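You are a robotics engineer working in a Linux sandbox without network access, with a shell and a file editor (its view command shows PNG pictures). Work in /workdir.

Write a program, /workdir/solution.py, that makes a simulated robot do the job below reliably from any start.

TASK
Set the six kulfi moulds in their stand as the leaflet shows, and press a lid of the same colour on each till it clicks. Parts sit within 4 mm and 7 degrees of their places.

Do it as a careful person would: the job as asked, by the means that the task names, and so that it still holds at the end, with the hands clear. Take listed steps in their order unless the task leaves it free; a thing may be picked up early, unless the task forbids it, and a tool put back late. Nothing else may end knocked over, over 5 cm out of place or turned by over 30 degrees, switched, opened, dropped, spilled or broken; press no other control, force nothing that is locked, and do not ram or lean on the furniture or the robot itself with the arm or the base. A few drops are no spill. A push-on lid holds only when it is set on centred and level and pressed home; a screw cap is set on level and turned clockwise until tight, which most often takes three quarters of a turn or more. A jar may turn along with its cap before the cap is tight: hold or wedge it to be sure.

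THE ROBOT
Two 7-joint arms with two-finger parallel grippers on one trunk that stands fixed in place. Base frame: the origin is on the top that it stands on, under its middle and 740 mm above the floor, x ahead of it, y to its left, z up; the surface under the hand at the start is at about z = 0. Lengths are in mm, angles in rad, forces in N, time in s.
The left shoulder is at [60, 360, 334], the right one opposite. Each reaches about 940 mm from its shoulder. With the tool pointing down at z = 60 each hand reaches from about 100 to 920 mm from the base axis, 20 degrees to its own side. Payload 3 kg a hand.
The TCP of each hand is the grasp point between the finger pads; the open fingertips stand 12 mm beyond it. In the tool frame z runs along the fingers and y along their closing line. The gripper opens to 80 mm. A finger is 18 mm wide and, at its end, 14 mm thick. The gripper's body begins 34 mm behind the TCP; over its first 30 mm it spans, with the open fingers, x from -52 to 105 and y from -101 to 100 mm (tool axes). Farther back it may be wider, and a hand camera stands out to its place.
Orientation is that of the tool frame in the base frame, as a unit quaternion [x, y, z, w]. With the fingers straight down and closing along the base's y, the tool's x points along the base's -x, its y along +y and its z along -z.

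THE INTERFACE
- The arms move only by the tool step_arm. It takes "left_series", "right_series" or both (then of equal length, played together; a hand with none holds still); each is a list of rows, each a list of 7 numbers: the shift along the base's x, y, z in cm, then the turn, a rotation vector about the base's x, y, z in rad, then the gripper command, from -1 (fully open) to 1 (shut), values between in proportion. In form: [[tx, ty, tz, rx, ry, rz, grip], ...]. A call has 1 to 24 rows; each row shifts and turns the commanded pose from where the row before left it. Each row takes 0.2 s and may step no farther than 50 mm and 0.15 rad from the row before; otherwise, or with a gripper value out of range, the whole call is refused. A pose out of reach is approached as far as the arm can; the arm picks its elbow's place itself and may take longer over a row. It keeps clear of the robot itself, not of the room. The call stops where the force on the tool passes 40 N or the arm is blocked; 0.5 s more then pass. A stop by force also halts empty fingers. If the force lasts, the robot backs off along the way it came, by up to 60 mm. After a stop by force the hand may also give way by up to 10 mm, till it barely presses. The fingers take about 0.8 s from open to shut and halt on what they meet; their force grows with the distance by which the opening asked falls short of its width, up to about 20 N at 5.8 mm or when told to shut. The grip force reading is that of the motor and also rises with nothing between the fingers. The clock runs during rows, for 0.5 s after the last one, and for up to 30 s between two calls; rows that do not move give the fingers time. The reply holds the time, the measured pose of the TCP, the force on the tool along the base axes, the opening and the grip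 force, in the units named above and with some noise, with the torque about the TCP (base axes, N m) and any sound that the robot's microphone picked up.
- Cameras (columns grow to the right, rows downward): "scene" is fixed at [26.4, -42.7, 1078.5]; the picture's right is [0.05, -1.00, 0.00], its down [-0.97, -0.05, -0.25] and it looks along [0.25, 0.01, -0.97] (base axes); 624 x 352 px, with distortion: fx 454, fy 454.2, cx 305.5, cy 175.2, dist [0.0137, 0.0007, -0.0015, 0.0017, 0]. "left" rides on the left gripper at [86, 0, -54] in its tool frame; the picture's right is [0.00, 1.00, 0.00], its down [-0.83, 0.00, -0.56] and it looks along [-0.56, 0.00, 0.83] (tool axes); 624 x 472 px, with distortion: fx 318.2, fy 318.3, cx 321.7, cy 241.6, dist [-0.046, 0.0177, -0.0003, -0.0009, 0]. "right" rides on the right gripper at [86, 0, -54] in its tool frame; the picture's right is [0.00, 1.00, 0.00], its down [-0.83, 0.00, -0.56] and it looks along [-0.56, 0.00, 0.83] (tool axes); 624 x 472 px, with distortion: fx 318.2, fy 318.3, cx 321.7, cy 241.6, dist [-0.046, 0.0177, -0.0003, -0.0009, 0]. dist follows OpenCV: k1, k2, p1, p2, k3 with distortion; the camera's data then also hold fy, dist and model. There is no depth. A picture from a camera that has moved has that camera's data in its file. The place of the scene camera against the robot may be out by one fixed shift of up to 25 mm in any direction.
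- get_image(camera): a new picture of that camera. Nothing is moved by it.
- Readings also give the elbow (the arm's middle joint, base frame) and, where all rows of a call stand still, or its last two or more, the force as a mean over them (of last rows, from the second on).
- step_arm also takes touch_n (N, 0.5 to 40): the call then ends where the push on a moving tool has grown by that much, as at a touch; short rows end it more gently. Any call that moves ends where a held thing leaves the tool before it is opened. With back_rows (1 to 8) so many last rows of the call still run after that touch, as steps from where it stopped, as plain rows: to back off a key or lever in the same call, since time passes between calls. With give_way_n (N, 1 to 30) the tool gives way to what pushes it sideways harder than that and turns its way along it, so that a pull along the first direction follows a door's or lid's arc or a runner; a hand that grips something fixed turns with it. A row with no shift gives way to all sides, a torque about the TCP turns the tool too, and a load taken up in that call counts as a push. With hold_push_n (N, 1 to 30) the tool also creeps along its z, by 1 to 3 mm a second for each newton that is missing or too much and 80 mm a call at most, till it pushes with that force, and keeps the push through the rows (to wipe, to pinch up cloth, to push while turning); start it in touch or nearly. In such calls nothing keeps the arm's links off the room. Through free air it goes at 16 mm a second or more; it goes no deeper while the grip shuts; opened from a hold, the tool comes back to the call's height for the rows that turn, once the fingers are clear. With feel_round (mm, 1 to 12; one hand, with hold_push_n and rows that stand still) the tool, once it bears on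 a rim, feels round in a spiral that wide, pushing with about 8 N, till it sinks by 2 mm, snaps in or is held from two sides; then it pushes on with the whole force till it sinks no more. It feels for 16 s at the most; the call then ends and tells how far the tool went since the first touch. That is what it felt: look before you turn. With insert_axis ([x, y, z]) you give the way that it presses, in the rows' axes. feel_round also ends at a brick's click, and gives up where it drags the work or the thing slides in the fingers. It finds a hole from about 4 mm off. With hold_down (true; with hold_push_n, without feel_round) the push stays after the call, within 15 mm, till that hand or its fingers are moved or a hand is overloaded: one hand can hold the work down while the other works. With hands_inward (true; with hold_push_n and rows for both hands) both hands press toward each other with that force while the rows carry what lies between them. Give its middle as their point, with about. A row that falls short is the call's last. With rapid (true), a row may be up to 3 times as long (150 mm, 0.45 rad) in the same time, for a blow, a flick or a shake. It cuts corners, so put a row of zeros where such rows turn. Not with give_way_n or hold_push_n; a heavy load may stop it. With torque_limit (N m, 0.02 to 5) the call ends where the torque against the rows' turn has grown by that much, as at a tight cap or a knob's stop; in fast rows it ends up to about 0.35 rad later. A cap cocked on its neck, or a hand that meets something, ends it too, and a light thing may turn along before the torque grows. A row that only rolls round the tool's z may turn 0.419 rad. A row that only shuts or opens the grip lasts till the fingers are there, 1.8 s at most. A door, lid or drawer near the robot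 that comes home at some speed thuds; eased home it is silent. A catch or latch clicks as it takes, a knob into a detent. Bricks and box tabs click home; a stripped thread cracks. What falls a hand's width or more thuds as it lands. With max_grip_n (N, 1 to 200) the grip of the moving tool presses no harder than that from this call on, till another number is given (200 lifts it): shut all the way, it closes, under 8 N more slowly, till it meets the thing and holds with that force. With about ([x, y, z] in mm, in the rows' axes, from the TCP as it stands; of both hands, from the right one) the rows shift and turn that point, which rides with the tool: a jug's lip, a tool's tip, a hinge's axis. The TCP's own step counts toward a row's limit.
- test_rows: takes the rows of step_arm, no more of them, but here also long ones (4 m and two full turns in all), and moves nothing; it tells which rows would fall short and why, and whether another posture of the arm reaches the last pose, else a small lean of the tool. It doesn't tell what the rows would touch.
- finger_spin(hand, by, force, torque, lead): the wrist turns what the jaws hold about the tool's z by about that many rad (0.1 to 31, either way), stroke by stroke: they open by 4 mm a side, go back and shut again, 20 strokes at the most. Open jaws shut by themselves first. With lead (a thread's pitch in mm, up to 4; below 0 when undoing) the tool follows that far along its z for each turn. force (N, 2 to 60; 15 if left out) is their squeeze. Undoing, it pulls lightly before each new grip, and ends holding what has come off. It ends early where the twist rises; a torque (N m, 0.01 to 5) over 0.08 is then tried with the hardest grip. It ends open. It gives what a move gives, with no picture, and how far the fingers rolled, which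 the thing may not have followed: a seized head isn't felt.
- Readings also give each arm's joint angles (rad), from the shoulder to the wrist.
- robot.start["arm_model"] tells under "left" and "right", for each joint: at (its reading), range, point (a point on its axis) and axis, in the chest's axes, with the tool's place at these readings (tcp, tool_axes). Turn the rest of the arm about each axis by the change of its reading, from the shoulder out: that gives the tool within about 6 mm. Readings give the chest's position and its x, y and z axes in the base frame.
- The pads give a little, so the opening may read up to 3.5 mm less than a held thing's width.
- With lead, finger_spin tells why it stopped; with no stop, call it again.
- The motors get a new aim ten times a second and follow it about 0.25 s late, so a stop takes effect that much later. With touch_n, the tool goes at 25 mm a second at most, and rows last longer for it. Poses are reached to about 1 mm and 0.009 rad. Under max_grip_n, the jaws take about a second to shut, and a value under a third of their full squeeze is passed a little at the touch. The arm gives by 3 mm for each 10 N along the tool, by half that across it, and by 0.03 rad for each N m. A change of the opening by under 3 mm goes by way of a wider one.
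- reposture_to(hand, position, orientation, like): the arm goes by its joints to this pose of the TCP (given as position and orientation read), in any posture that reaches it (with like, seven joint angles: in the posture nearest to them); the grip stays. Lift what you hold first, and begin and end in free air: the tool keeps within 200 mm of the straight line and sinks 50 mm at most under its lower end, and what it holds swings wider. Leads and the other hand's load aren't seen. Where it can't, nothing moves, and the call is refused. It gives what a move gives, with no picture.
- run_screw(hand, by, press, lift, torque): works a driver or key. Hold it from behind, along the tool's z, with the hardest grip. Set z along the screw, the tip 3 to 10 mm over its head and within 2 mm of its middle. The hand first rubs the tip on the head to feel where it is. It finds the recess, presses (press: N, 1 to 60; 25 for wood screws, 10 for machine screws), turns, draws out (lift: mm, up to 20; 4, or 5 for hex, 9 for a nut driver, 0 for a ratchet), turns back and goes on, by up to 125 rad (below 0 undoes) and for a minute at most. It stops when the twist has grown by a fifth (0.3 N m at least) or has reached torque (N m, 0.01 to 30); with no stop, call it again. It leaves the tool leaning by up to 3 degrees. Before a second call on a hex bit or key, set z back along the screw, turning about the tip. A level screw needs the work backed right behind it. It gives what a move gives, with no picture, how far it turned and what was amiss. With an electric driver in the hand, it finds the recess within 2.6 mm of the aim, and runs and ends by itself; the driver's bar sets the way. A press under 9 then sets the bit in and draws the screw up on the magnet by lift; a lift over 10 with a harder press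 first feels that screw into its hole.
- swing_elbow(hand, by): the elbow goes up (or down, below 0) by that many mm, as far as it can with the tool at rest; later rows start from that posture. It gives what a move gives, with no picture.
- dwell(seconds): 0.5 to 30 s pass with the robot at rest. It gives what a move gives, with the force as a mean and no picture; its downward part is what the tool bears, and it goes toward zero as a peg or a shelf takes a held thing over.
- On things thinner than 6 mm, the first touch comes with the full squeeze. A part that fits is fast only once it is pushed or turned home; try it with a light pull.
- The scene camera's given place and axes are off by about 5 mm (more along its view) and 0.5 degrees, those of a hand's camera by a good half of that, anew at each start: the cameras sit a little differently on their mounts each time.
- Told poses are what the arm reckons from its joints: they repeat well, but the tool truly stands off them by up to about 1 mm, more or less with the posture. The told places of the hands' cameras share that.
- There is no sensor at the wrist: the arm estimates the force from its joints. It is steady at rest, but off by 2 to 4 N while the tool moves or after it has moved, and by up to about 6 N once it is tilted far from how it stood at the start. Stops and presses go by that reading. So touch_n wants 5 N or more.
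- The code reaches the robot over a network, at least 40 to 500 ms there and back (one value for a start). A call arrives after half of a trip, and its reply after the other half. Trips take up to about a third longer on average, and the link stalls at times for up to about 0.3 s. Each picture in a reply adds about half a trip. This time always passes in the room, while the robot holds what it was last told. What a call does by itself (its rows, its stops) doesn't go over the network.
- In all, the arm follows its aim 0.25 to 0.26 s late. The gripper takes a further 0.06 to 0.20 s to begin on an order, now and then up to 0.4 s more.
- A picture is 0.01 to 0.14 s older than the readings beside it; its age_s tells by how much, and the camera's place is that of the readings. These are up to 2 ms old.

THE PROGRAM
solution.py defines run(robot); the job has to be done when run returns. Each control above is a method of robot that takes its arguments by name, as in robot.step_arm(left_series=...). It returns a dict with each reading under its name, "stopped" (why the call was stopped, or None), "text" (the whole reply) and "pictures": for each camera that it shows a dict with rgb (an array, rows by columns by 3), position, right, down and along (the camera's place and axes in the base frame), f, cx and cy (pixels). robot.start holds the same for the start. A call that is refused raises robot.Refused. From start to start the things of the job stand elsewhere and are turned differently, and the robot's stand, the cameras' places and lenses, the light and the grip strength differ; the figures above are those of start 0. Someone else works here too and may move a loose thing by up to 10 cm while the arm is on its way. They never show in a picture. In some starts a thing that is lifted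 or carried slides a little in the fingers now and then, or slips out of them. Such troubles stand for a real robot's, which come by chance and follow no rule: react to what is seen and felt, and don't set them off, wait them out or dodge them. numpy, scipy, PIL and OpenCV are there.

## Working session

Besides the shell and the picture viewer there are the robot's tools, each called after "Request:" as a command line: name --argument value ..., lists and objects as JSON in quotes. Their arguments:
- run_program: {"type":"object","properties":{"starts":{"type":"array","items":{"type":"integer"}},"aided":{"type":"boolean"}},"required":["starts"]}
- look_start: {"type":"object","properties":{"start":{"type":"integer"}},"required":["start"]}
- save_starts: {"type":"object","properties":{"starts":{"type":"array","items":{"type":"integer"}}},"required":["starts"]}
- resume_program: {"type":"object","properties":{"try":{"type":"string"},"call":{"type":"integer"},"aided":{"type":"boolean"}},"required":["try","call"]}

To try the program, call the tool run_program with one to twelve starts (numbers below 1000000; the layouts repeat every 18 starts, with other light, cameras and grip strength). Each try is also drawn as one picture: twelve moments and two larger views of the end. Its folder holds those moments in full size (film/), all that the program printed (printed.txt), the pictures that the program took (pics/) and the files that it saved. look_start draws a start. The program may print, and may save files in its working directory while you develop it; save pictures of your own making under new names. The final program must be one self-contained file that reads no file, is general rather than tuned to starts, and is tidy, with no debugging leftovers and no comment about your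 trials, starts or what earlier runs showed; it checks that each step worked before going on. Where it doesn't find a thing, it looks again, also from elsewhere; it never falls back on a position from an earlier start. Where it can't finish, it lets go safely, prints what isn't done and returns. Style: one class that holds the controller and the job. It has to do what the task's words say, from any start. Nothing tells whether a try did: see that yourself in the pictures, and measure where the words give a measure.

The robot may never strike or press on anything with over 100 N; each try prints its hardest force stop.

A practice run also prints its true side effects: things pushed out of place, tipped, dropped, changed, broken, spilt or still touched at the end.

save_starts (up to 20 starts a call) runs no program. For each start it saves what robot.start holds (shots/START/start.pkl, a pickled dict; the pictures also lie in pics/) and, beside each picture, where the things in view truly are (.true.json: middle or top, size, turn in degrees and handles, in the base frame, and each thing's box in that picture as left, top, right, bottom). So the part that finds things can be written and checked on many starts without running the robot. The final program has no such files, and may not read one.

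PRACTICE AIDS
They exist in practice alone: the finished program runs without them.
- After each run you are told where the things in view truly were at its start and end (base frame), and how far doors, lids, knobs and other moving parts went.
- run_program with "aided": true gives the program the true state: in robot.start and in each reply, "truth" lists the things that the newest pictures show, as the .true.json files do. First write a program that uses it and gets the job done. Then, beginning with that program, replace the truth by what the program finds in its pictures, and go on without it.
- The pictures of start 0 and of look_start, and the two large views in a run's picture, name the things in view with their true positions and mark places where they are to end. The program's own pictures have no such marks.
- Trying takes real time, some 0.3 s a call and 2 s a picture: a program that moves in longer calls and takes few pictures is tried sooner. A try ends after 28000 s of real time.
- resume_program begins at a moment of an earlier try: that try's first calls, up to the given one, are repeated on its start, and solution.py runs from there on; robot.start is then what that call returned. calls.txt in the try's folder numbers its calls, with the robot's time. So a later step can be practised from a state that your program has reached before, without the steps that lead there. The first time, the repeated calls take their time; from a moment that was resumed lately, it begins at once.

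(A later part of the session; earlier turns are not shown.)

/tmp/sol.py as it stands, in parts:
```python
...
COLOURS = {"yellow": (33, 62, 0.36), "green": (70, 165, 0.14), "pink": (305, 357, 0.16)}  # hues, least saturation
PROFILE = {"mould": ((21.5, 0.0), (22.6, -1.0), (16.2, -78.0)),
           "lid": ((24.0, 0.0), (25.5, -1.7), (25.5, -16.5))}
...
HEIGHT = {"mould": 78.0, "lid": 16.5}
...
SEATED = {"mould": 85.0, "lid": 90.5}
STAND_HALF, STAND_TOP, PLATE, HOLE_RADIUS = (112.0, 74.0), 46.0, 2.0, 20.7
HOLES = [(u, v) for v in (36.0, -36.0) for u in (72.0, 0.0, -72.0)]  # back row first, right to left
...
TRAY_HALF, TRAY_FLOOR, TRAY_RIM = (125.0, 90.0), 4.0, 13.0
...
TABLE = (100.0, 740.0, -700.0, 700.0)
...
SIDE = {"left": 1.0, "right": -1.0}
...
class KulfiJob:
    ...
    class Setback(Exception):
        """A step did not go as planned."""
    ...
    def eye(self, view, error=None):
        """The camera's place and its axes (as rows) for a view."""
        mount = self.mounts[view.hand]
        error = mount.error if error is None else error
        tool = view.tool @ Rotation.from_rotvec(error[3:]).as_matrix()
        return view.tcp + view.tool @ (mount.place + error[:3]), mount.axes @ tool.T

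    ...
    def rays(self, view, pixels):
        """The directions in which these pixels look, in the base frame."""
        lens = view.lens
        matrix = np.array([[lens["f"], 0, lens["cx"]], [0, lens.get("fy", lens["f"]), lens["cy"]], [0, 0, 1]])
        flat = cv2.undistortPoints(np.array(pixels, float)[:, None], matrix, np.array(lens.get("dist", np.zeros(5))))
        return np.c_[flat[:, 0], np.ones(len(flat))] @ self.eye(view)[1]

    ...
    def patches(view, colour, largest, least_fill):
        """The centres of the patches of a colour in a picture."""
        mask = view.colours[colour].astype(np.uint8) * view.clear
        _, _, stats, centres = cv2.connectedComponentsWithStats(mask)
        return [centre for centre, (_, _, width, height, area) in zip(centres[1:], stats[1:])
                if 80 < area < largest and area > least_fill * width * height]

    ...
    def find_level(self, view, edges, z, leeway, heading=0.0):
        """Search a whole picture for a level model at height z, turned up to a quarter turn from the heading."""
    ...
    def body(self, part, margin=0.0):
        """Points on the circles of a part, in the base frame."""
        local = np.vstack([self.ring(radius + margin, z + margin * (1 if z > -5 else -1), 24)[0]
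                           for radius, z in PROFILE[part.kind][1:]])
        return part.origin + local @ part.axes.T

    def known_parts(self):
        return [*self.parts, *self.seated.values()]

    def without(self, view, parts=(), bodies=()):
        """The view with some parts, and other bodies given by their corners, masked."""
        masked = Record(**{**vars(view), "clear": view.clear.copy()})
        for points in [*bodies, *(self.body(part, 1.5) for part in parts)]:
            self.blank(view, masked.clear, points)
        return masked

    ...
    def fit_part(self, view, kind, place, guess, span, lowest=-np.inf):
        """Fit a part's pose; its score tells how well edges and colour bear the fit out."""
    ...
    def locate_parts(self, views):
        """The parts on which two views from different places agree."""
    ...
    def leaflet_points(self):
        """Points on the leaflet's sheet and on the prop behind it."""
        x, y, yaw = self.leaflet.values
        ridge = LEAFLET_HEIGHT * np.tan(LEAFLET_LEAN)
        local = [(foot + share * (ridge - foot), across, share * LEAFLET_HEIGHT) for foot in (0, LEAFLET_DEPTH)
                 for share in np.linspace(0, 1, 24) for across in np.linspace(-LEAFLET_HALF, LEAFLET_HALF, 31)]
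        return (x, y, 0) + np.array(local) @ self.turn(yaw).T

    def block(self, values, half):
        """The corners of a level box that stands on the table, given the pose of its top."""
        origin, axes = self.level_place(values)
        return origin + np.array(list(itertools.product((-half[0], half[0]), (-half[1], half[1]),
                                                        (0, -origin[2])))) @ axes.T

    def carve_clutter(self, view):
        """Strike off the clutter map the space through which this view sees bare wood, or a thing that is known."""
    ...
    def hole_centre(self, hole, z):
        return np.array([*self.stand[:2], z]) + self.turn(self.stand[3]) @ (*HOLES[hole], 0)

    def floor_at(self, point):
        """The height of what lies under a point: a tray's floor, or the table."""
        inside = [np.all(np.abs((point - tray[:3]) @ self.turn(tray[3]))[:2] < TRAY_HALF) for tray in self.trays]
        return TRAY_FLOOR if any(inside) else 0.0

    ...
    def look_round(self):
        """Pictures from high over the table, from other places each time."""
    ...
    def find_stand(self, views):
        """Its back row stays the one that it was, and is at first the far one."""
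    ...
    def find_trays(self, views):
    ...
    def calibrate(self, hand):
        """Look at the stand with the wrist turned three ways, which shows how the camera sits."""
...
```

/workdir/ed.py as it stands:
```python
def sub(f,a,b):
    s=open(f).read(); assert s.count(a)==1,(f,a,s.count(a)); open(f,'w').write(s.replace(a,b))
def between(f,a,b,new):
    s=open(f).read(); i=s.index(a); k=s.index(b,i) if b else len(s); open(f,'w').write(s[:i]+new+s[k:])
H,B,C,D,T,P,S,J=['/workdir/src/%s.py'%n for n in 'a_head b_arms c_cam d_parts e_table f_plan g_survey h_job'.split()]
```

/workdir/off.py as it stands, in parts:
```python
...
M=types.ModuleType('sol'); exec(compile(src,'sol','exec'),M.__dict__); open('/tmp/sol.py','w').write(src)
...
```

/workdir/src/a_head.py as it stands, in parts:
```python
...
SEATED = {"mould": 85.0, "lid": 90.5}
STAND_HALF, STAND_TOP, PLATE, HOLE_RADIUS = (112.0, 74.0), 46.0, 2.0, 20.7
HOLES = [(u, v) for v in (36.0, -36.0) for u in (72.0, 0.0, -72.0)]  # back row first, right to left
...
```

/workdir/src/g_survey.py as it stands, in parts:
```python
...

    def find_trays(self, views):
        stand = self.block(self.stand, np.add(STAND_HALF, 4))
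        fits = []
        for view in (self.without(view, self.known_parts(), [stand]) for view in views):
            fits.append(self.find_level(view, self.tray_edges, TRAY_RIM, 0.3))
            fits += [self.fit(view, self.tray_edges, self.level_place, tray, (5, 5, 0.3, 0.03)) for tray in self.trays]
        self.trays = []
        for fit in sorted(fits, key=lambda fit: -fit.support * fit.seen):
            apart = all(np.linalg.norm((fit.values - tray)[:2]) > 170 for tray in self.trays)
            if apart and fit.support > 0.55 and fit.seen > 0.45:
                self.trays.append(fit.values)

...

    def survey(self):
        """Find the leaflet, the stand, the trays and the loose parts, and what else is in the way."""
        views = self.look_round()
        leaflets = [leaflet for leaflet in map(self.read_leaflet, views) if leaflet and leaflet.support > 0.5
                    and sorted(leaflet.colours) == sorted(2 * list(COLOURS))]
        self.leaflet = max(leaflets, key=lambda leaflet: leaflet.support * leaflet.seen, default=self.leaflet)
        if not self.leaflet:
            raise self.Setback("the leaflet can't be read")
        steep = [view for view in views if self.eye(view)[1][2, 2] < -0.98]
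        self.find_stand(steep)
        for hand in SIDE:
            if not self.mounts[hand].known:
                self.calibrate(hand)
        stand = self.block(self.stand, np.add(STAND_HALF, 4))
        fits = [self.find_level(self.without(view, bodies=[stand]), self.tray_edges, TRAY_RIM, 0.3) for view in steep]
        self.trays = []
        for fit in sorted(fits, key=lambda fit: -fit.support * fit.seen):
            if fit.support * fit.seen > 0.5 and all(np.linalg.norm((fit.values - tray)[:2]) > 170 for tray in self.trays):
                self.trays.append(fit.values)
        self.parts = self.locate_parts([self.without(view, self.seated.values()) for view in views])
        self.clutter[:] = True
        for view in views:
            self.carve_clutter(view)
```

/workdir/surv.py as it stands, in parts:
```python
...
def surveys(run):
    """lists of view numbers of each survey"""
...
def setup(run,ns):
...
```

```bash
cd /workdir && python - <<'E'
from ed import *
s=open(D).read()
s+='''
    def fit_loose(self, view, part, span, lean):
        """Fit a part in any attitude, from a guess at it."""
        def place(values):
            axes = part.axes @ Rotation.from_rotvec((values[3], values[4], 0.0)).as_matrix()
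            return values[:3] + HEIGHT[part.kind] / 2 * axes[:, 2], axes

        middle = part.origin - HEIGHT[part.kind] / 2 * part.axes[:, 2]
        return self.fit_part(view, part.kind, place, (*middle, 0.0, 0.0), (*span, lean, lean))

    def colour_spots(self, views, colour):
        """Places at which the lines of sight to patches of a colour meet, each with the two views."""
        sights = [(view, self.eye(view)[0], self.rays(view, [centre])[0])
                  for view in views for centre in self.patches(view, colour, 6000, 0.3)]
        meetings = []
        for (first, a, u), (second, b, v) in itertools.combinations(sights, 2):
            if np.linalg.norm(a - b) > 90:
                s, t = np.linalg.lstsq(np.c_[u, -v], b - a, rcond=None)[0]
                spot, miss = (a + s * u + b + t * v) / 2, np.linalg.norm(a + s * u - b - t * v)
                if miss < 12 and -5 < spot[2] < 115 and spot[0] > TABLE[0]:
                    meetings.append((s + t + 20 * miss, spot, (first, second) if s < t else (second, first)))
        spots = []
        for _, spot, pair in sorted(meetings, key=lambda meeting: meeting[0]):
            if all(np.linalg.norm(spot - other) > 15 for other, _ in spots):
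                spots.append((spot, pair))
        return spots[:6]

    def find_stray(self, views, kind, colour):
        """A part that may have fallen over or landed on something; or None."""
        attitudes = [Rotation.from_euler("ZY", (heading, tilt)).as_matrix() for tilt, count in ATTITUDES[kind]
                     for heading in np.arange(count) * 2 * np.pi / count]
        found = []
        for spot, (near, far) in self.colour_spots(views, colour):
            guesses = [Record(kind=kind, origin=spot + HEIGHT[kind] / 2 * axes[:, 2], axes=axes) for axes in attitudes]
            fits = [self.fit_loose(near, guess, (6, 6, 6), 0.15) for guess in guesses]
            for fit in sorted(fits, key=lambda fit: -fit.score)[:4]:
                check = self.fit_loose(far, fit, (3, 3, 3), 0.08)
                part = self.fit_loose(near, check, (1, 1, 1), 0.03)
                if part.colour == check.colour == colour and self.body(part)[:, 2].min() > -8:
                    found.append((min(part.score, check.score) * min(1.0, part.seen / 0.6), part))
        score, part = max(found, key=lambda item: item[0], default=(0.0, None))
        return part if score > 0.4 else None
'''
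open(D,'w').write(s)
sub(H,'''STAND_HALF, STAND_TOP''','''ATTITUDES = {"mould": ((0.0, 1), (0.4, 8), (0.9, 16), (1.49, 24)),  # tilts, and in how many directions
             "lid": ((0.0, 1), (0.4, 6), (0.9, 10), (1.57, 16))}
STAND_HALF, STAND_TOP''')
between(S,'''    def find_trays''','''        self.trays = []
        for fit''','''    def find_trays(self, views):
        stand, fits = self.block(self.stand, np.add(STAND_HALF, 4)), []
        for view in (self.without(view, self.known_parts(), [stand]) for view in views):
            fits.append(self.find_level(view, self.tray_edges, TRAY_RIM, 0.3))
            fits += [self.fit(view, self.tray_edges, self.level_place, tray, (5, 5, 0.3, 0.03)) for tray in self.trays]
''')
sub(S,'fit.support > 0.55 and fit.seen > 0.45','fit.support > 0.45 and fit.seen > 0.5')
between(S,'''    def survey(self):''',None,'''    def find_parts(self, views):
        """Find the loose parts, and note those that have come to sit in their places."""
        self.parts = self.locate_parts([self.without(view, self.seated.values()) for view in views])
        for kind, colour in itertools.product(PROFILE, COLOURS):
            for _ in range(2 - sum((part.kind, part.colour) == (kind, colour)
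                                   for part in filter(None, [*self.known_parts(), self.held]))):
                stray = self.find_stray([self.without(view, self.known_parts()) for view in views], kind, colour)
                self.parts += [stray] if stray else []
        for hole, part in itertools.product(range(len(HOLES)), self.parts):
            miss = part.origin - self.hole_centre(hole, SEATED[part.kind])
            if (np.linalg.norm(miss[:2]) < 7 and abs(miss[2]) < 9 and part.colour == self.leaflet.colours[hole]
                    and (part.kind == "mould" or hole in self.clicked)):
                part.origin, part.axes = part.origin - miss, np.eye(3)
                self.seated[hole, part.kind] = part
        self.parts = [part for part in self.parts if not any(part is other for other in self.seated.values())]

    def survey(self):
        """Find the leaflet, the stand, the trays and the loose parts, and what else is in the way."""
        views = self.look_round()
        leaflets = [leaflet for leaflet in map(self.read_leaflet, views) if leaflet and leaflet.support > 0.5
                    and sorted(leaflet.colours) == sorted(2 * list(COLOURS))]
        self.leaflet = max(leaflets, key=lambda leaflet: leaflet.support * leaflet.seen, default=self.leaflet)
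        if not self.leaflet:
            raise self.Setback("the leaflet can't be read")
        views = [self.without(view, bodies=[self.leaflet_points()]) for view in views]
        self.find_stand([view for view in views if self.eye(view)[1][2, 2] < -0.98])
        for hand in SIDE:
            if not self.mounts[hand].known:
                self.calibrate(hand)
        self.find_parts(views)
        self.find_trays(views)
        for part in self.parts:
            level = self.floor_at(part.origin) + HEIGHT[part.kind]
            if part.axes[2, 2] > 0.99 and abs(part.origin[2] - level) < 5:
                part.origin[2] = level
        self.clutter[:] = True
        for view in views:
            self.carve_clutter(view)
''')
E
cat > t24.py <<'E'
from surv import *
import sys
def check(run,ns,verbose=False):
    j,V,T=setup(run,ns)
    j.look_round=lambda:V
    t0=time.time()
    try: j.survey()
    except j.Setback as e: print(run,ns[0],e); return j,V,T
    P=[t for t in T if 'mould' in t['name']]
    out=[]
    for p in j.parts:
        mid=p.origin-p.axes[:,2]*M.HEIGHT[p.kind]/2
        c=[t for t in P if p.colour in t['name'] and ('lid' in t['name'])==(p.kind=='lid')]
        d=min([np.linalg.norm(mid-t['centre']) for t in c],default=999)
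        if d>4.5 or len(p.values)>3: out.append((p.kind,p.colour,mid.round(1).tolist(),'err %.1f'%d,'ax',p.axes[:,2].round(2).tolist(),'sc %.2f'%p.score))
    print(run,ns[0],'n',len(j.parts)+len(j.seated)+bool(j.held),'trays',len(j.trays),'%.0fs'%(time.time()-t0),out,flush=True)
    return j,V,T
if __name__=='__main__':
  for r in sys.argv[1:]:
    run=r[5:]
    for ns in surveys(run): check(run,ns)
E
(python t24.py runs/010_start9 runs/010_start1 runs/010_start4 runs/010_start6 > /tmp/o1 2>&1 &  python t24.py runs/010_start10 runs/010_start5 > /tmp/o2 2>&1; wait); cat /tmp/o1 /tmp/o2
```

```text
010_start9 1 n 12 trays 2 11s []
010_start9 20 n 12 trays 2 13s []
010_start9 42 n 12 trays 2 15s []
010_start9 52 n 11 trays 2 15s []
010_start9 60 n 12 trays 2 18s [('mould', 'green', [558.5, 527.3, 16.9], 'err 3.5', 'ax', [-0.23, 0.97, -0.05], 'sc 0.88')]
010_start9 68 n 12 trays 2 12s [('mould', 'green', [555.8, 525.3, 20.7], 'err 1.9', 'ax', [-0.31, 0.94, 0.1], 'sc 0.73')]
010_start9 76 n 11 trays 2 16s []
010_start1 1 n 12 trays 2 10s []
010_start1 41 n 12 trays 2 13s []
010_start1 68 n 12 trays 2 18s []
010_start4 1 n 12 trays 2 10s []
010_start4 53 n 12 trays 2 14s []
010_start4 61 n 12 trays 2 16s []
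010_start4 71 n 12 trays 2 16s []
010_start4 81 n 12 trays 2 17s []
010_start4 89 n 12 trays 2 17s []
010_start6 1 n 12 trays 2 12s []
010_start6 43 n 12 trays 2 14s []
010_start10 1 n 12 trays 2 12s []
010_start10 31 n 12 trays 2 13s []
010_start10 41 n 12 trays 2 18s []
010_start10 49 n 12 trays 2 15s []
010_start10 57 n 12 trays 2 14s []
010_start10 83 n 12 trays 2 14s []
010_start10 91 n 12 trays 2 17s []
010_start10 99 n 12 trays 2 17s []
010_start5 1 n 11 trays 2 12s []
010_start5 40 n 12 trays 2 13s []
010_start5 49 n 12 trays 2 14s []
010_start5 84 n 12 trays 2 18s []
```

```bash
cd /workdir && ls && wc -l src/*.py && cat build.sh && cat src/a_head.py src/b_arms.py
```

```text
__pycache__
base.py
build.sh
debug_tail.py
diag.py
ed.py
err0.pkl
geo.py
lay.py
mont.py
nr.py
off.py
pics
runs
shots
solution.py
src
src_v1
start0
surv.py
t1.py
t10.py
t11.py
t12.py
t13.py
t14.py
t15.py
t2.py
t20.py
t21.py
t22.py
t23.py
t24.py
t3.py
t4.py
t5.py
t6.py
t7.py
t8.py
t9.py
v
   80 src/a_head.py
  101 src/b_arms.py
  306 src/c_cam.py
  120 src/d_parts.py
   70 src/e_table.py
  149 src/f_plan.py
  105 src/g_survey.py
  268 src/h_job.py
 1199 total
#!/bin/sh
cd /workdir; cat src/*.py > solution.py
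[ "$1" = final ] || cat debug_tail.py >> solution.py
python -m py_compile solution.py && wc -l solution.py
"""Set six kulfi moulds in their stand as the leaflet shows, and press their lids on.

The hand cameras survey the table and read the leaflet. Each part is then fetched, measured in
the fingers, set in its place by sight and touch, and looked at once more.

Lengths are in mm. A tool pose is (x, y, z, yaw, pitch, roll); at no pitch and roll the fingers
point down, and a positive pitch raises the camera's side.
"""
import itertools
from types import SimpleNamespace as Record

import cv2
import numpy as np
from scipy import ndimage
from scipy.optimize import least_squares
from scipy.spatial import KDTree
from scipy.spatial.transform import Rotation

UP = np.array([0.0, 0.0, 1.0])
RISE = np.array([0.0, 0.0, 1.0, 0.0, 0.0, 0.0])

# The set. A part's origin is the middle of its top, and its z runs up its axis.
COLOURS = {"yellow": (33, 62, 0.36), "green": (70, 165, 0.14), "pink": (305, 357, 0.16)}  # hues, least saturation
PROFILE = {"mould": ((21.5, 0.0), (22.6, -1.0), (16.2, -78.0)),
           "lid": ((24.0, 0.0), (25.5, -1.7), (25.5, -16.5))}
MOUTH, FILLING = (20.6, 0.0), (20.5, -2.9)
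HEIGHT = {"mould": 78.0, "lid": 16.5}
RADIUS = {"mould": 22.5, "lid": 25.5}
SEATED = {"mould": 85.0, "lid": 90.5}
ATTITUDES = {"mould": ((0.0, 1), (0.4, 8), (0.9, 16), (1.49, 24)),  # tilts, and in how many directions
             "lid": ((0.0, 1), (0.4, 6), (0.9, 10), (1.57, 16))}
STAND_HALF, STAND_TOP, PLATE, HOLE_RADIUS = (112.0, 74.0), 46.0, 2.0, 20.7
HOLES = [(u, v) for v in (36.0, -36.0) for u in (72.0, 0.0, -72.0)]  # back row first, right to left

# What else is on the table.
TRAY_HALF, TRAY_FLOOR, TRAY_RIM = (125.0, 90.0), 4.0, 13.0
LEAFLET_HALF, LEAFLET_HEIGHT, LEAFLET_DEPTH, LEAFLET_LEAN = 210.0, 265.0, 193.0, 0.53
DISCS = [(0.0, y, z) for z in (86.5, 42.0) for y in (-171.7, -127.0, -82.3)]  # the leaflet's picture of HOLES
TABLE = (100.0, 740.0, -700.0, 700.0)
SPACE = np.moveaxis(np.mgrid[100:820:10.0, -760:760:10.0, 0:140:15.0], 0, -1)  # where other things may stand

# The robot.
SIDE = {"left": 1.0, "right": -1.0}
OTHER = {"left": "right", "right": "left"}
SHOULDER, UPPER_ARM, FOREARM = np.array([60.0, 360.0, 334.0]), 326.6, 392.8
HAND_BOXES = [((-34, -103, -100), (34, 103, -33)), ((30, -22, -100), (108, 22, -46)),
              ((-52, -60, -100), (-30, 60, -42)), ((-70, -70, -270), (50, 70, -100))]
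HIGH = 350.0
POSTURE = [0.0, -0.27, 0.0, 2.28, 0.0, 1.73, 0.0]  # the joints of a parked arm
MEETING = np.array([440.0, 0.0, 320.0])  # where one hand passes a part to the other
PITCHES = (0.0, 0.2, -0.2, 0.35, -0.45, 0.5, 0.65, 0.8, 1.0)
VIEWPOINTS = [(480, 330, 0.25), (450, 60, 0.15), (400, 140, 0.6), (390, 420, 0.6)]  # x, y to the side, pitch
GRIP_DEPTH = {"mould": 12.0, "lid": 2.0}
OPENING = {"mould": 64.0, "lid": 68.0}
HOVER = {"mould": 165.0, "lid": 120.0}


class KulfiJob:
    """The controller of both arms and their cameras, and the job itself."""

    class Setback(Exception):
        """A step did not go as planned."""

    def __init__(self, robot):
        self.robot = robot
        self.reading = robot.start
        self.heard = []
        self.grip = dict.fromkeys(SIDE, -1.0)
        self.mounts = {hand: self.set_up_camera(hand) for hand in SIDE}
        self.stand = None
        self.leaflet = None
        self.trays = []
        self.clutter = np.ones(SPACE.shape[:3], bool)
        self.parts = []
        self.seated = {}
        self.clicked = set()
        self.held = None
        self.failures = []
        self.surveys = 0

    # ------------------------------------------------------------------ arms

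    @staticmethod
    def tool_axes(pose):
        return Rotation.from_euler("ZXY", (pose[3], pose[5], np.pi + pose[4])).as_matrix()

    @staticmethod
    def azimuth(hand, point):
        return np.arctan2(point[1] - SIDE[hand] * SHOULDER[1], point[0] - SHOULDER[0])

    def unwound(self, hand, point, yaw):
        """The yaw, give or take whole turns, that lies within the wrist's range at this point."""
        middle = self.azimuth(hand, point) - SIDE[hand] * np.pi / 4
        return middle + (yaw - middle + np.pi) % (2 * np.pi) - np.pi

    def pose(self, hand):
        tcp = np.array(self.reading[f"{hand}_position"], float)
        yaw, roll, pitch = Rotation.from_quat(self.reading[f"{hand}_orientation"]).as_euler("ZXY")
        return np.array([*tcp, self.unwound(hand, tcp, yaw), pitch % (2 * np.pi) - np.pi, roll])

    def gap(self, hand):
        return float(self.reading[f"{hand}_finger_gap"])

    @staticmethod
    def spaced(start, goals, step, swing):
        """Poses along the straight lines through the goals, no farther apart than step and swing."""
        poses = []
        for goal in goals:
            change = goal - start
            count = int(max(np.linalg.norm(change[:3]) / step, np.abs(change[3:]).sum() / swing)) + 1
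            poses += [start + change * k / count for k in range(1, count + 1)]
            start = goal
        return poses

    def rows(self, hand, start, poses):
        rows = []
        for a, b in zip([start, *poses], poses):
            turn = Rotation.from_matrix(self.tool_axes(b) @ self.tool_axes(a).T).as_rotvec()
            rows.append([float(value) for value in (*(b[:3] - a[:3]) / 10, *turn, self.grip[hand])])
        return rows

    def send(self, hand, rows, **options):
        """Play rows on one arm; tell why it stopped early, if it did."""
        for first in range(0, len(rows), 24):
            self.reading = self.robot.step_arm(**{f"{hand}_series": rows[first:first + 24]}, **options)
            if self.reading.get("heard"):
                self.heard.append(str(self.reading["heard"]))
            if self.reading["stopped"]:
                return self.reading["stopped"]
        return None

    def glide(self, hand, goals, step=45.0, **options):
        """Move through the goals in straight lines, resting at each; tell why it stopped, if it did."""
        start, poses = self.pose(hand), []
        for a, b in zip([start, *goals], goals):
            poses += self.spaced(a, [b], step, 0.145) + [b]
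        return self.send(hand, self.rows(hand, start, poses), **options)

    def move(self, hand, goals, **options):
        """Move through free air."""
        stopped = self.glide(hand, goals, **options)
        miss = self.pose(hand) - goals[-1]
        if stopped or np.linalg.norm(miss[:3]) > 8 or np.abs(miss[3:]).max() > 0.06:
            raise self.Setback(f"the {hand} hand didn't arrive: {stopped or 'out of reach'}")

    def settle(self, hand, goal, tolerance):
        """Move a short way, and correct until the tool stands right over the goal."""
        self.move(hand, [goal], step=15.0)
        for _ in range(5):
            miss = goal - self.pose(hand)
            if np.linalg.norm(miss[:2]) < tolerance:
                break
            self.move(hand, [goal - 0.3 * miss])

    def swing(self, hand, tcp, tool, like=None):
        """Go by the joints to a pose high over the table; tell whether the arm got there."""
        try:
            self.reading = self.robot.reposture_to(
                hand=hand, position=tcp.tolist(), orientation=Rotation.from_matrix(tool).as_quat().tolist(),
                like=like or list(self.reading[f"{hand}_joint angles"]))
        except self.robot.Refused:
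            return False
        return np.linalg.norm(self.pose(hand)[:3] - tcp) < 8

    def set_fingers(self, hand, gap):
        self.grip[hand] = 1 - gap / 40
        pose = self.pose(hand)
        self.send(hand, self.rows(hand, pose, [pose]))

    def in_reach(self, hand, goals):
        """Whether the robot says that it can follow this way."""
        start = self.pose(hand)
        poses = self.spaced(start, goals, 120.0, 0.6)
        if len(poses) > 24:
            return False
        try:
            reply = self.robot.test_rows(**{f"{hand}_series": self.rows(hand, start, poses)})
        except self.robot.Refused:
            return False
        return "fall short" not in reply["text"]
```

```bash
cd /workdir && cat src/c_cam.py src/d_parts.py
```

```text
    # ------------------------------------------------------------------ cameras

    def set_up_camera(self, hand):
        """Take a hand camera's mount and white balance from the start's picture."""
        picture = self.robot.start["pictures"][hand]
        tcp, tool = self.pose(hand)[:3], self.tool_axes(self.pose(hand))
        axes = np.array([picture["right"], picture["down"], picture["along"]], float)
        rgb = np.asarray(picture["rgb"], np.float32).reshape(-1, 3)[::7]
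        rgb = rgb[(rgb.max(1) < 245) & (rgb.min(1) > 50)]
        gain = np.ones(3, np.float32)
        for spread in (0.3, 0.15):
            shown = rgb * gain
            grey = rgb[np.ptp(shown, axis=1) < spread * shown.max(1)]
            if len(grey) > 200:
                gain = 1 / np.median(grey / grey.mean(1, keepdims=True), axis=0)
        return Record(place=tool.T @ (picture["position"] - tcp), gain=gain, error=np.zeros(6), known=False,
                      axes=Rotation.from_matrix(axes @ tool).as_matrix())

    def make_view(self, hand, picture, tcp, gap):
        """A picture with the tool's pose, its colours in balance and the fingers masked."""
        mount = self.mounts[hand]
        axes = np.array([picture["right"], picture["down"], picture["along"]], float)
        raw = np.asarray(picture["rgb"], np.float32) / 255
        clipped = np.clip((raw.min(2, keepdims=True) - 0.85) / 0.13, 0, 1)
        rgb = raw * (mount.gain * (1 - clipped) + clipped)
        red, green, blue = np.moveaxis(rgb, 2, 0)
        hue, saturation, value = cv2.split(cv2.cvtColor(cv2.GaussianBlur(rgb, (0, 0), 0.6), cv2.COLOR_RGB2HSV))
        colours = {name: ((hue > low) & (hue < high) & (saturation > least) & (value > 0.06)).astype(np.float32)
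                   for name, (low, high, least) in COLOURS.items()}
        view = Record(hand=hand, tcp=np.array(tcp, float), lens=picture, rgb=rgb, colours=colours,
                      hue=hue, saturation=saturation, value=value,
                      tool=Rotation.from_matrix(axes.T @ mount.axes).as_matrix(),
                      tones=np.dstack([(red + green + blue) / 3, red - green, green - blue]),
                      clear=np.ones(rgb.shape[:2], np.uint8))
        for side in (1, -1):
            corners = [(x * wide, side * (gap / 2 + y), z) for x in (-1, 1)
                       for wide, y, z in ((10, -2, 13), (10, 16, 13), (10, -2, -9), (14, 2, -40), (14, 32, -40))]
            self.blank(view, view.clear, view.tcp + np.array(corners) @ view.tool.T)
        return view

    def look(self, hand):
        picture = self.robot.get_image(camera=hand)["pictures"][hand]
        return self.make_view(hand, picture, self.pose(hand)[:3], self.gap(hand))

    def eye(self, view, error=None):
        """The camera's place and its axes (as rows) for a view."""
        mount = self.mounts[view.hand]
        error = mount.error if error is None else error
        tool = view.tool @ Rotation.from_rotvec(error[3:]).as_matrix()
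        return view.tcp + view.tool @ (mount.place + error[:3]), mount.axes @ tool.T

    def project(self, view, points, error=None):
        """Pixels of points in the base frame; what lies outside the lens's field lands far off."""
        origin, axes = self.eye(view, error)
        x, y, depth = np.moveaxis((np.asarray(points, float) - origin) @ axes.T, -1, 0)
        depth = np.maximum(depth, np.hypot(x, y) / 6 + 1e-6)
        x, y = x / depth, y / depth
        lens = view.lens
        k1, k2, p1, p2, k3 = lens.get("dist", np.zeros(5))
        r2 = np.minimum(x * x + y * y, 2.0)
        scale = 1 + r2 * (k1 + r2 * (k2 + r2 * k3))
        u = x * scale + 2 * p1 * x * y + p2 * (r2 + 2 * x * x)
        v = y * scale + 2 * p2 * x * y + p1 * (r2 + 2 * y * y)
        return np.stack([lens["f"] * u + lens["cx"], lens.get("fy", lens["f"]) * v + lens["cy"]], -1)

    def rays(self, view, pixels):
        """The directions in which these pixels look, in the base frame."""
        lens = view.lens
        matrix = np.array([[lens["f"], 0, lens["cx"]], [0, lens.get("fy", lens["f"]), lens["cy"]], [0, 0, 1]])
        flat = cv2.undistortPoints(np.array(pixels, float)[:, None], matrix, np.array(lens.get("dist", np.zeros(5))))
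        return np.c_[flat[:, 0], np.ones(len(flat))] @ self.eye(view)[1]

    @staticmethod
    def patches(view, colour, largest, least_fill):
        """The centres of the patches of a colour in a picture."""
        mask = view.colours[colour].astype(np.uint8) * view.clear
        _, _, stats, centres = cv2.connectedComponentsWithStats(mask)
        return [centre for centre, (_, _, width, height, area) in zip(centres[1:], stats[1:])
                if 80 < area < largest and area > least_fill * width * height]

    def blank(self, view, mask, points):
        """Clear the outline of a convex body in a picture's mask."""
        hull = cv2.convexHull(self.project(view, points).astype(np.float32))
        cv2.fillConvexPoly(mask, np.round(hull).astype(np.int32), 0)

    @staticmethod
    def sample(image, pixels):
        """The image at an array of pixel places; 0 outside it."""
        grid = np.asarray(pixels, np.float32).reshape(len(pixels), -1, 2)
        return cv2.remap(image, grid, None, cv2.INTER_LINEAR).reshape(pixels.shape[:-1] + image.shape[2:])

    # ------------------------------------------------------------------ edge models

    @staticmethod
    def turn(yaw):
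        c, s = np.cos(yaw), np.sin(yaw)
        return np.array([[c, -s, 0.0], [s, c, 0.0], [0.0, 0.0, 1.0]])

    @staticmethod
    def ring(radius, z, count=60):
        """Points of a level circle, and its outward directions."""
        angle = np.arange(count) * 2 * np.pi / count
        outward = np.stack([np.cos(angle), np.sin(angle), np.zeros(count)], 1)
        return radius * outward + z * UP, outward

    @staticmethod
    def rectangle(half, z, corner=3.0, step=5.0):
        """Points along the sides of a level rectangle, and its outward directions."""
        points, outward = [], []
        for k, sign in itertools.product((0, 1), (1, -1)):
            normal, along = sign * np.eye(3)[k], np.eye(3)[1 - k]
            span = half[1 - k] - corner
            for t in np.linspace(-span, span, int(2 * span / step)):
                points.append(half[k] * normal + t * along + z * UP)
                outward.append(normal)
        return np.array(points), np.array(outward)

    def stand_edges(self, eye=None):
        """The top plate's edges with their tangents; its lower edges too where the eye sees them."""
        circle, outward = self.ring(HOLE_RADIUS, 0, 32)
        pieces = [self.rectangle(STAND_HALF, 0)] + [(circle + (u, v, 0), -outward) for hole, (u, v) in enumerate(HOLES)
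                                                    if (hole, "mould") not in self.seated]
        points, outward = (np.vstack(column) for column in zip(*pieces))
        if eye is not None:
            shown = np.sum(outward * (eye - points), 1) > 0.2 * eye[2]
            points, outward = np.vstack([points, points[shown] - PLATE * UP]), np.vstack([outward, outward[shown]])
        return points, np.cross(UP, outward)

    def filled_stand_edges(self, eye=None):
        """The stand's edges, and those of the tops of the parts that sit in it."""
        pieces = [self.stand_edges(eye)]
        for hole, kind in self.seated:
            if kind == "lid" or (hole, "lid") not in self.seated:
                circle, outward = self.ring(RADIUS[kind] - 0.5, SEATED[kind] - STAND_TOP - 1, 32)
                pieces.append((circle + (*HOLES[hole], 0), np.cross(UP, outward)))
        return [np.vstack(column) for column in zip(*pieces)]

    def tray_edges(self, eye=None):
        pieces = [self.rectangle(np.subtract(TRAY_HALF, inset), 0, corner=18.0) for inset in (0.0, 3.0)]
        points, outward = (np.vstack(column) for column in zip(*pieces))
        return points, np.cross(UP, outward)

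    def part_edges(self, kind, eye, lowest=-np.inf):
        """A part's outline and the edge of its top face, as seen from the eye in the part's frame."""
        profile = PROFILE[kind]
        rings = [self.ring(radius, z) for radius, z in profile]
        outward = rings[0][1]
        around = np.cross(UP, outward)
        facing = [np.full(len(outward), eye[2])]
        for (r0, z0), (r1, z1), (points, _) in zip(profile, profile[1:], rings):
            facing.append(np.sum(((z0 - z1) * outward + (r1 - r0) * UP) * (eye - points), 1))
        facing.append(np.full(len(outward), profile[-1][1] - eye[2]))
        pieces = []
        for k, (points, _) in enumerate(rings):
            shown = (facing[k] > 0) != (facing[k + 1] > 0)
            if kind == "lid" and k == 0:
                shown |= facing[0] > 0
            pieces.append((points[shown], around[shown]))
        wall, (top, foot) = facing[2], (rings[1][0], rings[2][0])
        for i in np.flatnonzero((wall > 0) != np.roll(wall > 0, -1)):
            j = (i + 1) % len(wall)
            share = wall[i] / (wall[i] - wall[j])
            a, b = (ends[i] + share * (ends[j] - ends[i]) for ends in (top, foot))
            steps = np.arange(2.0, np.linalg.norm(b - a) - 1, 3.0)[:, None]
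            along = (b - a) / np.linalg.norm(b - a)
            pieces.append((a + steps * along, np.tile(along, (len(steps), 1))))
        if kind == "mould" and eye[2] > 0:
            mouth, filling = self.ring(*MOUTH)[0], self.ring(*FILLING)[0]
            far = np.sum(outward * (eye - mouth), 1) < 0
            pieces.append((np.where(far[:, None], filling, mouth), around))
        points, tangents = (np.vstack(column) for column in zip(*pieces))
        return points[points[:, 2] > lowest], tangents[points[:, 2] > lowest]

    # ------------------------------------------------------------------ finding and fitting models

    def edge_lines(self, view, points, tangents, reach):
        """The strength of colour edges along lines across a model's edges."""
        pixels = self.project(view, points)
        along = self.project(view, points + 0.1 * tangents) - pixels
        along /= np.linalg.norm(along, axis=1, keepdims=True) + 1e-9
        normals = along[:, ::-1] * (1, -1)
        offsets = np.arange(-np.ceil(reach) - 3, np.ceil(reach) + 3.1, 0.25)
        lines = pixels[:, None] + offsets[:, None] * normals[:, None]
        tones = sum(self.sample(view.tones, lines + shift * along[:, None]) for shift in (-1, 0, 1)) / 3
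        slope = ndimage.gaussian_filter1d(tones, 2.0, axis=1, order=1, mode="nearest") * 4
        strength = np.linalg.norm(slope, axis=2)
        clear = ndimage.minimum_filter1d(self.sample(view.clear, lines), 17, axis=1) > 0
        return Record(pixels=pixels, normals=normals, offsets=offsets, strength=strength * clear, clear=clear)

    @staticmethod
    def nearest_edges(lines, expected, window):
        """For each line the offset of the best edge near the expected one, and how far to trust it."""
        strength, rows = lines.strength, np.arange(len(expected))
        peak = (strength > np.roll(strength, 1, 1)) & (strength >= np.roll(strength, -1, 1))
        peak[:, [0, -1]] = False
        score = peak * strength * np.exp(-0.5 * ((lines.offsets - expected[:, None]) / window) ** 2)
        best = np.clip(score.argmax(1), 1, strength.shape[1] - 2)
        a, b, c = (strength[rows, best + k] for k in (-1, 0, 1))
        found = lines.offsets[best] + 0.25 * np.clip(0.5 * (c - a) / (2 * b - a - c + 1e-9), -1, 1)
        trust = b * b / (b * b + 0.02 ** 2) * (np.abs(found - expected) < 2.5 * window) * (score.max(1) > 0)
        return found, trust

    def fit(self, view, edges, place, guess, span):
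        """Fit an edge model's pose: search a grid within span of the guess, then refine.

        place(values) gives the model's origin and axes, edges(eye) its edges in its own frame.
        """
        guess, span = np.array(guess, float), np.array(span, float)
        values = guess.copy()
        for stage in range(4):
            origin, axes = place(values)
            local, tangents = edges(axes.T @ (self.eye(view)[0] - origin))
            pixels = self.project(view, origin + local @ axes.T)
            moved = [place(values + step) for step in np.diag(span) * 0.01]
            motion = np.stack([(self.project(view, o + local @ a.T) - pixels) * 100 for o, a in moved], 2)
            reach = min(np.abs(motion).sum(2).max(), 40.0) if stage == 0 else 3.0
            lines = self.edge_lines(view, origin + local @ axes.T, tangents @ axes.T, reach)
            seen = lines.clear[:, len(lines.offsets) // 2]
            if seen.sum() < 12:
                return Record(values=guess, support=0.0, seen=0.0, place=place(guess))
            jacobian = np.einsum("ni,nik->nk", lines.normals, motion)
            change = self.grid_search(lines, jacobian, seen) if stage == 0 else np.zeros(len(span))
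            for window in ((1.5, 1.0) if stage < 2 else (1.0, 0.7)):
                found, trust = self.nearest_edges(lines, jacobian @ change, window)
                for _ in range(3):
                    weight = trust / (1 + ((found - jacobian @ change) / (0.5 * window)) ** 2)
                    weighted = jacobian.T * weight
                    change = np.linalg.solve(weighted @ jacobian + np.eye(len(span)),
                                             weighted @ found - (values - guess) / span)
            values = values + change * span
        close = trust * (np.abs(found - jacobian @ change) < 1.0)
        return Record(values=values, place=place(values), support=close[seen].mean(), seen=seen.mean(),
                      local=local, normals=lines.normals, weight=weight,
                      pixels=lines.pixels + found[:, None] * lines.normals)

    @staticmethod
    def grid_search(lines, jacobian, seen):
        """The change, within plus or minus one for each value, that puts most of a model on edges."""
        sway = np.sqrt(np.mean(jacobian[seen] ** 2, 0))
        step = max(0.7, (np.prod(2 * sway + 1) / 6000) ** (1 / len(sway)))
        axes = [np.linspace(-1, 1, 2 * int(round(s / step)) + 1) if s > step / 2 else [0.0] for s in sway]
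        grid = np.array(list(itertools.product(*axes)))
        votes = ndimage.gaussian_filter1d(lines.strength / (lines.strength + 0.03), 2 * step, axis=1)
        index = np.round((grid @ jacobian.T - lines.offsets[0]) * 4).astype(int)
        score = votes[np.arange(len(votes)), np.clip(index, 0, votes.shape[1] - 1)].mean(1)
        return grid[np.argmax(score * (1 - 0.02 * np.sum(grid ** 2, 1)))]

    def top_view(self, view, z, step):
        """The directions of a picture's edges, laid out on the level plane at height z."""
        origin = self.eye(view)[0]
        reach = 1.6 * origin[2]
        x = np.arange(max(origin[0] - reach, TABLE[0]), min(origin[0] + reach, TABLE[1]), step)
        y = np.arange(max(origin[1] - reach, TABLE[2]), min(origin[1] + reach, TABLE[3]), step)
        points = np.stack(np.broadcast_arrays(x[:, None], y[None], z), -1)
        pixels = self.project(view, points)
        blur = max(0.3, 0.4 * step * view.lens["f"] / (origin[2] - z))
        tones = cv2.GaussianBlur(self.sample(cv2.GaussianBlur(view.tones, (0, 0), blur), pixels), (0, 0), 0.7)
        clear = cv2.erode(self.sample(view.clear, pixels), np.ones((5, 5), np.uint8))
        dx, dy = np.gradient(tones, axis=(0, 1))
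        energy = np.sum(dx * dx + dy * dy, 2)
        scale = clear / (energy + 0.025 ** 2)
        return Record(x=x, y=y, step=step, field=(np.sum(dx * dx - dy * dy, 2) * scale, np.sum(2 * dx * dy, 2) * scale))

    @staticmethod
    def match(top, points, tangents):
        """How well level edges fit a top view, for every place of their origin."""
        half = int(np.abs(points[:, :2]).max() / top.step) + 2
        rows, columns = (np.round(points[:, :2] / top.step).astype(int) + half).T
        pattern = (tangents[:, 1] ** 2 - tangents[:, 0] ** 2, -2 * tangents[:, 0] * tangents[:, 1])
        score = 0
        for field, weights in zip(top.field, pattern):
            kernel = np.zeros((2 * half + 1,) * 2, np.float32)
            np.add.at(kernel, (rows, columns), weights)
            score = score + cv2.filter2D(field.astype(np.float32), -1, kernel, borderType=cv2.BORDER_CONSTANT)
        return score

    def level_place(self, values):
        """The pose of something level, from its x, y, z and yaw."""
        return np.array(values[:3]), self.turn(values[3])

    def find_level(self, view, edges, z, leeway, heading=0.0):
        """Search a whole picture for a level model at height z, turned up to a quarter turn from the heading."""
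        points, tangents = edges()
        layers = [(self.top_view(view, z + rise, 3.0), points[:, 2] == rise) for rise in np.unique(points[:, 2])]
        peaks = []
        for yaw in heading + np.radians(np.arange(-90, 90, 2.5)):
            axes = self.turn(yaw)
            score = sum(self.match(top, points[on] @ axes.T, tangents[on] @ axes.T) for top, on in layers)
            i, j = np.unravel_index(score.argmax(), score.shape)
            peaks.append((score[i, j], layers[0][0].x[i], layers[0][0].y[j], z, yaw))
        return self.fit(view, edges, self.level_place, max(peaks)[1:], (5, 5, leeway, 0.03))

    def adjust_mount(self, hand, fits):
        """Find the camera's true seat from views of the stand at several turns of the wrist."""
        def misfit(values):
            origin, axes = self.level_place((*values[:2], STAND_TOP, values[2]))
            errors = [np.sqrt(fit.weight) * np.sum(fit.normals * (
                self.project(view, origin + fit.local @ axes.T, values[3:]) - fit.pixels), 1) for view, fit in fits]
            return np.concatenate(errors + [values[3:] / (5.0, 5.0, 5.0, 0.006, 0.006, 0.002)])

        x, y, _, yaw = fits[0][1].values
        best = least_squares(misfit, [x, y, yaw, *self.mounts[hand].error],
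                             x_scale=[1, 1, 0.01, 1, 1, 1, 0.003, 0.003, 0.003])
        self.mounts[hand].error = best.x[3:]
        return best.x[:3], np.sqrt(np.mean(best.fun ** 2))


    # ------------------------------------------------------------------ moulds and lids in a picture

    def body(self, part, margin=0.0):
        """Points on the circles of a part, in the base frame."""
        local = np.vstack([self.ring(radius + margin, z + margin * (1 if z > -5 else -1), 24)[0]
                           for radius, z in PROFILE[part.kind][1:]])
        return part.origin + local @ part.axes.T

    def known_parts(self):
        return [*self.parts, *self.seated.values()]

    def without(self, view, parts=(), bodies=()):
        """The view with some parts, and other bodies given by their corners, masked."""
        masked = Record(**{**vars(view), "clear": view.clear.copy()})
        for points in [*bodies, *(self.body(part, 1.5) for part in parts)]:
            self.blank(view, masked.clear, points)
        return masked

    def colour_at(self, view, kind, origin, axes, lowest=-np.inf):
        """The colour that a part's skin shows at this pose, and on what share of it."""
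        eye = axes.T @ (self.eye(view)[0] - origin)
        (r0, z0), (r1, z1) = PROFILE[kind][1:]
        glancing = abs(eye[2]) < 0.68 * np.linalg.norm(eye)  # gloss then hides the colour of the top
        points = [self.ring(radius, 0, 24)[0] for radius in ((21.6,) if kind == "mould" else (8, 15, 21))
                  if not glancing]
        for share in ((0.1, 0.25, 0.4, 0.55, 0.7) if kind == "mould" else (0.4,)):
            circle, outward = self.ring(r0 + share * (r1 - r0), z0 + share * (z1 - z0), 24)
            ray = (eye - circle) / np.linalg.norm(eye - circle, axis=1, keepdims=True)
            facing = np.sum((outward + (r1 - r0) / (z0 - z1) * UP) * ray, 1)
            points.append(circle[(facing > 0.12) & (circle[:, 2] > lowest)])
        pixels = self.project(view, origin + np.vstack(points + [np.zeros((0, 3))]) @ axes.T)
        pixels = pixels[self.sample(view.clear, pixels) > 0] if len(pixels) else pixels
        if len(pixels) < 6:
            return None, 0.0
        shares = {name: self.sample(mask, pixels).mean() for name, mask in view.colours.items()}
        return max(shares.items(), key=lambda item: item[1])

    def fit_part(self, view, kind, place, guess, span, lowest=-np.inf):
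        """Fit a part's pose; its score tells how well edges and colour bear the fit out."""
        part = self.fit(view, lambda eye: self.part_edges(kind, eye, lowest), place, guess, span)
        part.kind, (part.origin, part.axes) = kind, part.place
        part.colour, share = self.colour_at(view, kind, part.origin, part.axes, lowest)
        part.score = part.support * min(1.0, share / 0.7)
        part.distance = np.linalg.norm(part.origin - self.eye(view)[0])
        return part

    @staticmethod
    def upright_place(values):
        return np.array(values), np.eye(3)

    def find_upright_parts(self, view):
        """The moulds and lids that stand on the table or on a tray."""
        parts = []
        for kind in PROFILE:
            z = HEIGHT[kind] + TRAY_FLOOR / 2
            top = self.top_view(view, z, 2.0)
            circle, outward = self.ring(RADIUS[kind] - 1.2, 0)
            score = self.match(top, circle, np.cross(UP, outward)) / len(circle)
            for i, j in np.argwhere((score > 0.25) & (score == ndimage.maximum_filter(score, 9))):
                guess = np.array([top.x[i], top.y[j], z])
                if self.colour_at(view, kind, guess, np.eye(3))[1] > 0.4:
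                    parts.append(self.fit_part(view, kind, self.upright_place, guess, (4, 4, 2)))
        return parts

    def locate_parts(self, views):
        """The parts on which two views from different places agree."""
        sightings = [(part, self.eye(view)[0]) for view in views
                     for part in self.find_upright_parts(view) if part.score > (0.5 if part.kind == "lid" else 0.4)]
        pairs = [(a, b) for (a, here), (b, there) in itertools.combinations(sightings, 2)
                 if (a.kind, a.colour) == (b.kind, b.colour) and np.linalg.norm(here - there) > 90
                 and np.linalg.norm((a.origin - b.origin)[:2]) < 6]
        parts = []
        for pair in sorted(pairs, key=lambda pair: -pair[0].score - pair[1].score):
            part = min(pair, key=lambda part: part.distance)
            if all(np.linalg.norm((part.origin - other.origin)[:2]) > 35 for other in parts):
                parts.append(part)
        return parts

    def fit_loose(self, view, part, span, lean):
        """Fit a part in any attitude, from a guess at it."""
        def place(values):
            axes = part.axes @ Rotation.from_rotvec((values[3], values[4], 0.0)).as_matrix()
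            return values[:3] + HEIGHT[part.kind] / 2 * axes[:, 2], axes

        middle = part.origin - HEIGHT[part.kind] / 2 * part.axes[:, 2]
        return self.fit_part(view, part.kind, place, (*middle, 0.0, 0.0), (*span, lean, lean))

    def colour_spots(self, views, colour):
        """Places at which the lines of sight to patches of a colour meet, each with the two views."""
        sights = [(view, self.eye(view)[0], self.rays(view, [centre])[0])
                  for view in views for centre in self.patches(view, colour, 6000, 0.3)]
        meetings = []
        for (first, a, u), (second, b, v) in itertools.combinations(sights, 2):
            if np.linalg.norm(a - b) > 90:
                s, t = np.linalg.lstsq(np.c_[u, -v], b - a, rcond=None)[0]
                spot, miss = (a + s * u + b + t * v) / 2, np.linalg.norm(a + s * u - b - t * v)
                if miss < 12 and -5 < spot[2] < 115 and spot[0] > TABLE[0]:
                    meetings.append((s + t + 20 * miss, spot, (first, second) if s < t else (second, first)))
        spots = []
        for _, spot, pair in sorted(meetings, key=lambda meeting: meeting[0]):
            if all(np.linalg.norm(spot - other) > 15 for other, _ in spots):
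                spots.append((spot, pair))
        return spots[:6]

    def find_stray(self, views, kind, colour):
        """A part that may have fallen over or landed on something; or None."""
        attitudes = [Rotation.from_euler("ZY", (heading, tilt)).as_matrix() for tilt, count in ATTITUDES[kind]
                     for heading in np.arange(count) * 2 * np.pi / count]
        found = []
        for spot, (near, far) in self.colour_spots(views, colour):
            guesses = [Record(kind=kind, origin=spot + HEIGHT[kind] / 2 * axes[:, 2], axes=axes) for axes in attitudes]
            fits = [self.fit_loose(near, guess, (6, 6, 6), 0.15) for guess in guesses]
            for fit in sorted(fits, key=lambda fit: -fit.score)[:4]:
                check = self.fit_loose(far, fit, (3, 3, 3), 0.08)
                part = self.fit_loose(near, check, (1, 1, 1), 0.03)
                if part.colour == check.colour == colour and self.body(part)[:, 2].min() > -8:
                    found.append((min(part.score, check.score) * min(1.0, part.seen / 0.6), part))
        score, part = max(found, key=lambda item: item[0], default=(0.0, None))
        return part if score > 0.4 else None
```

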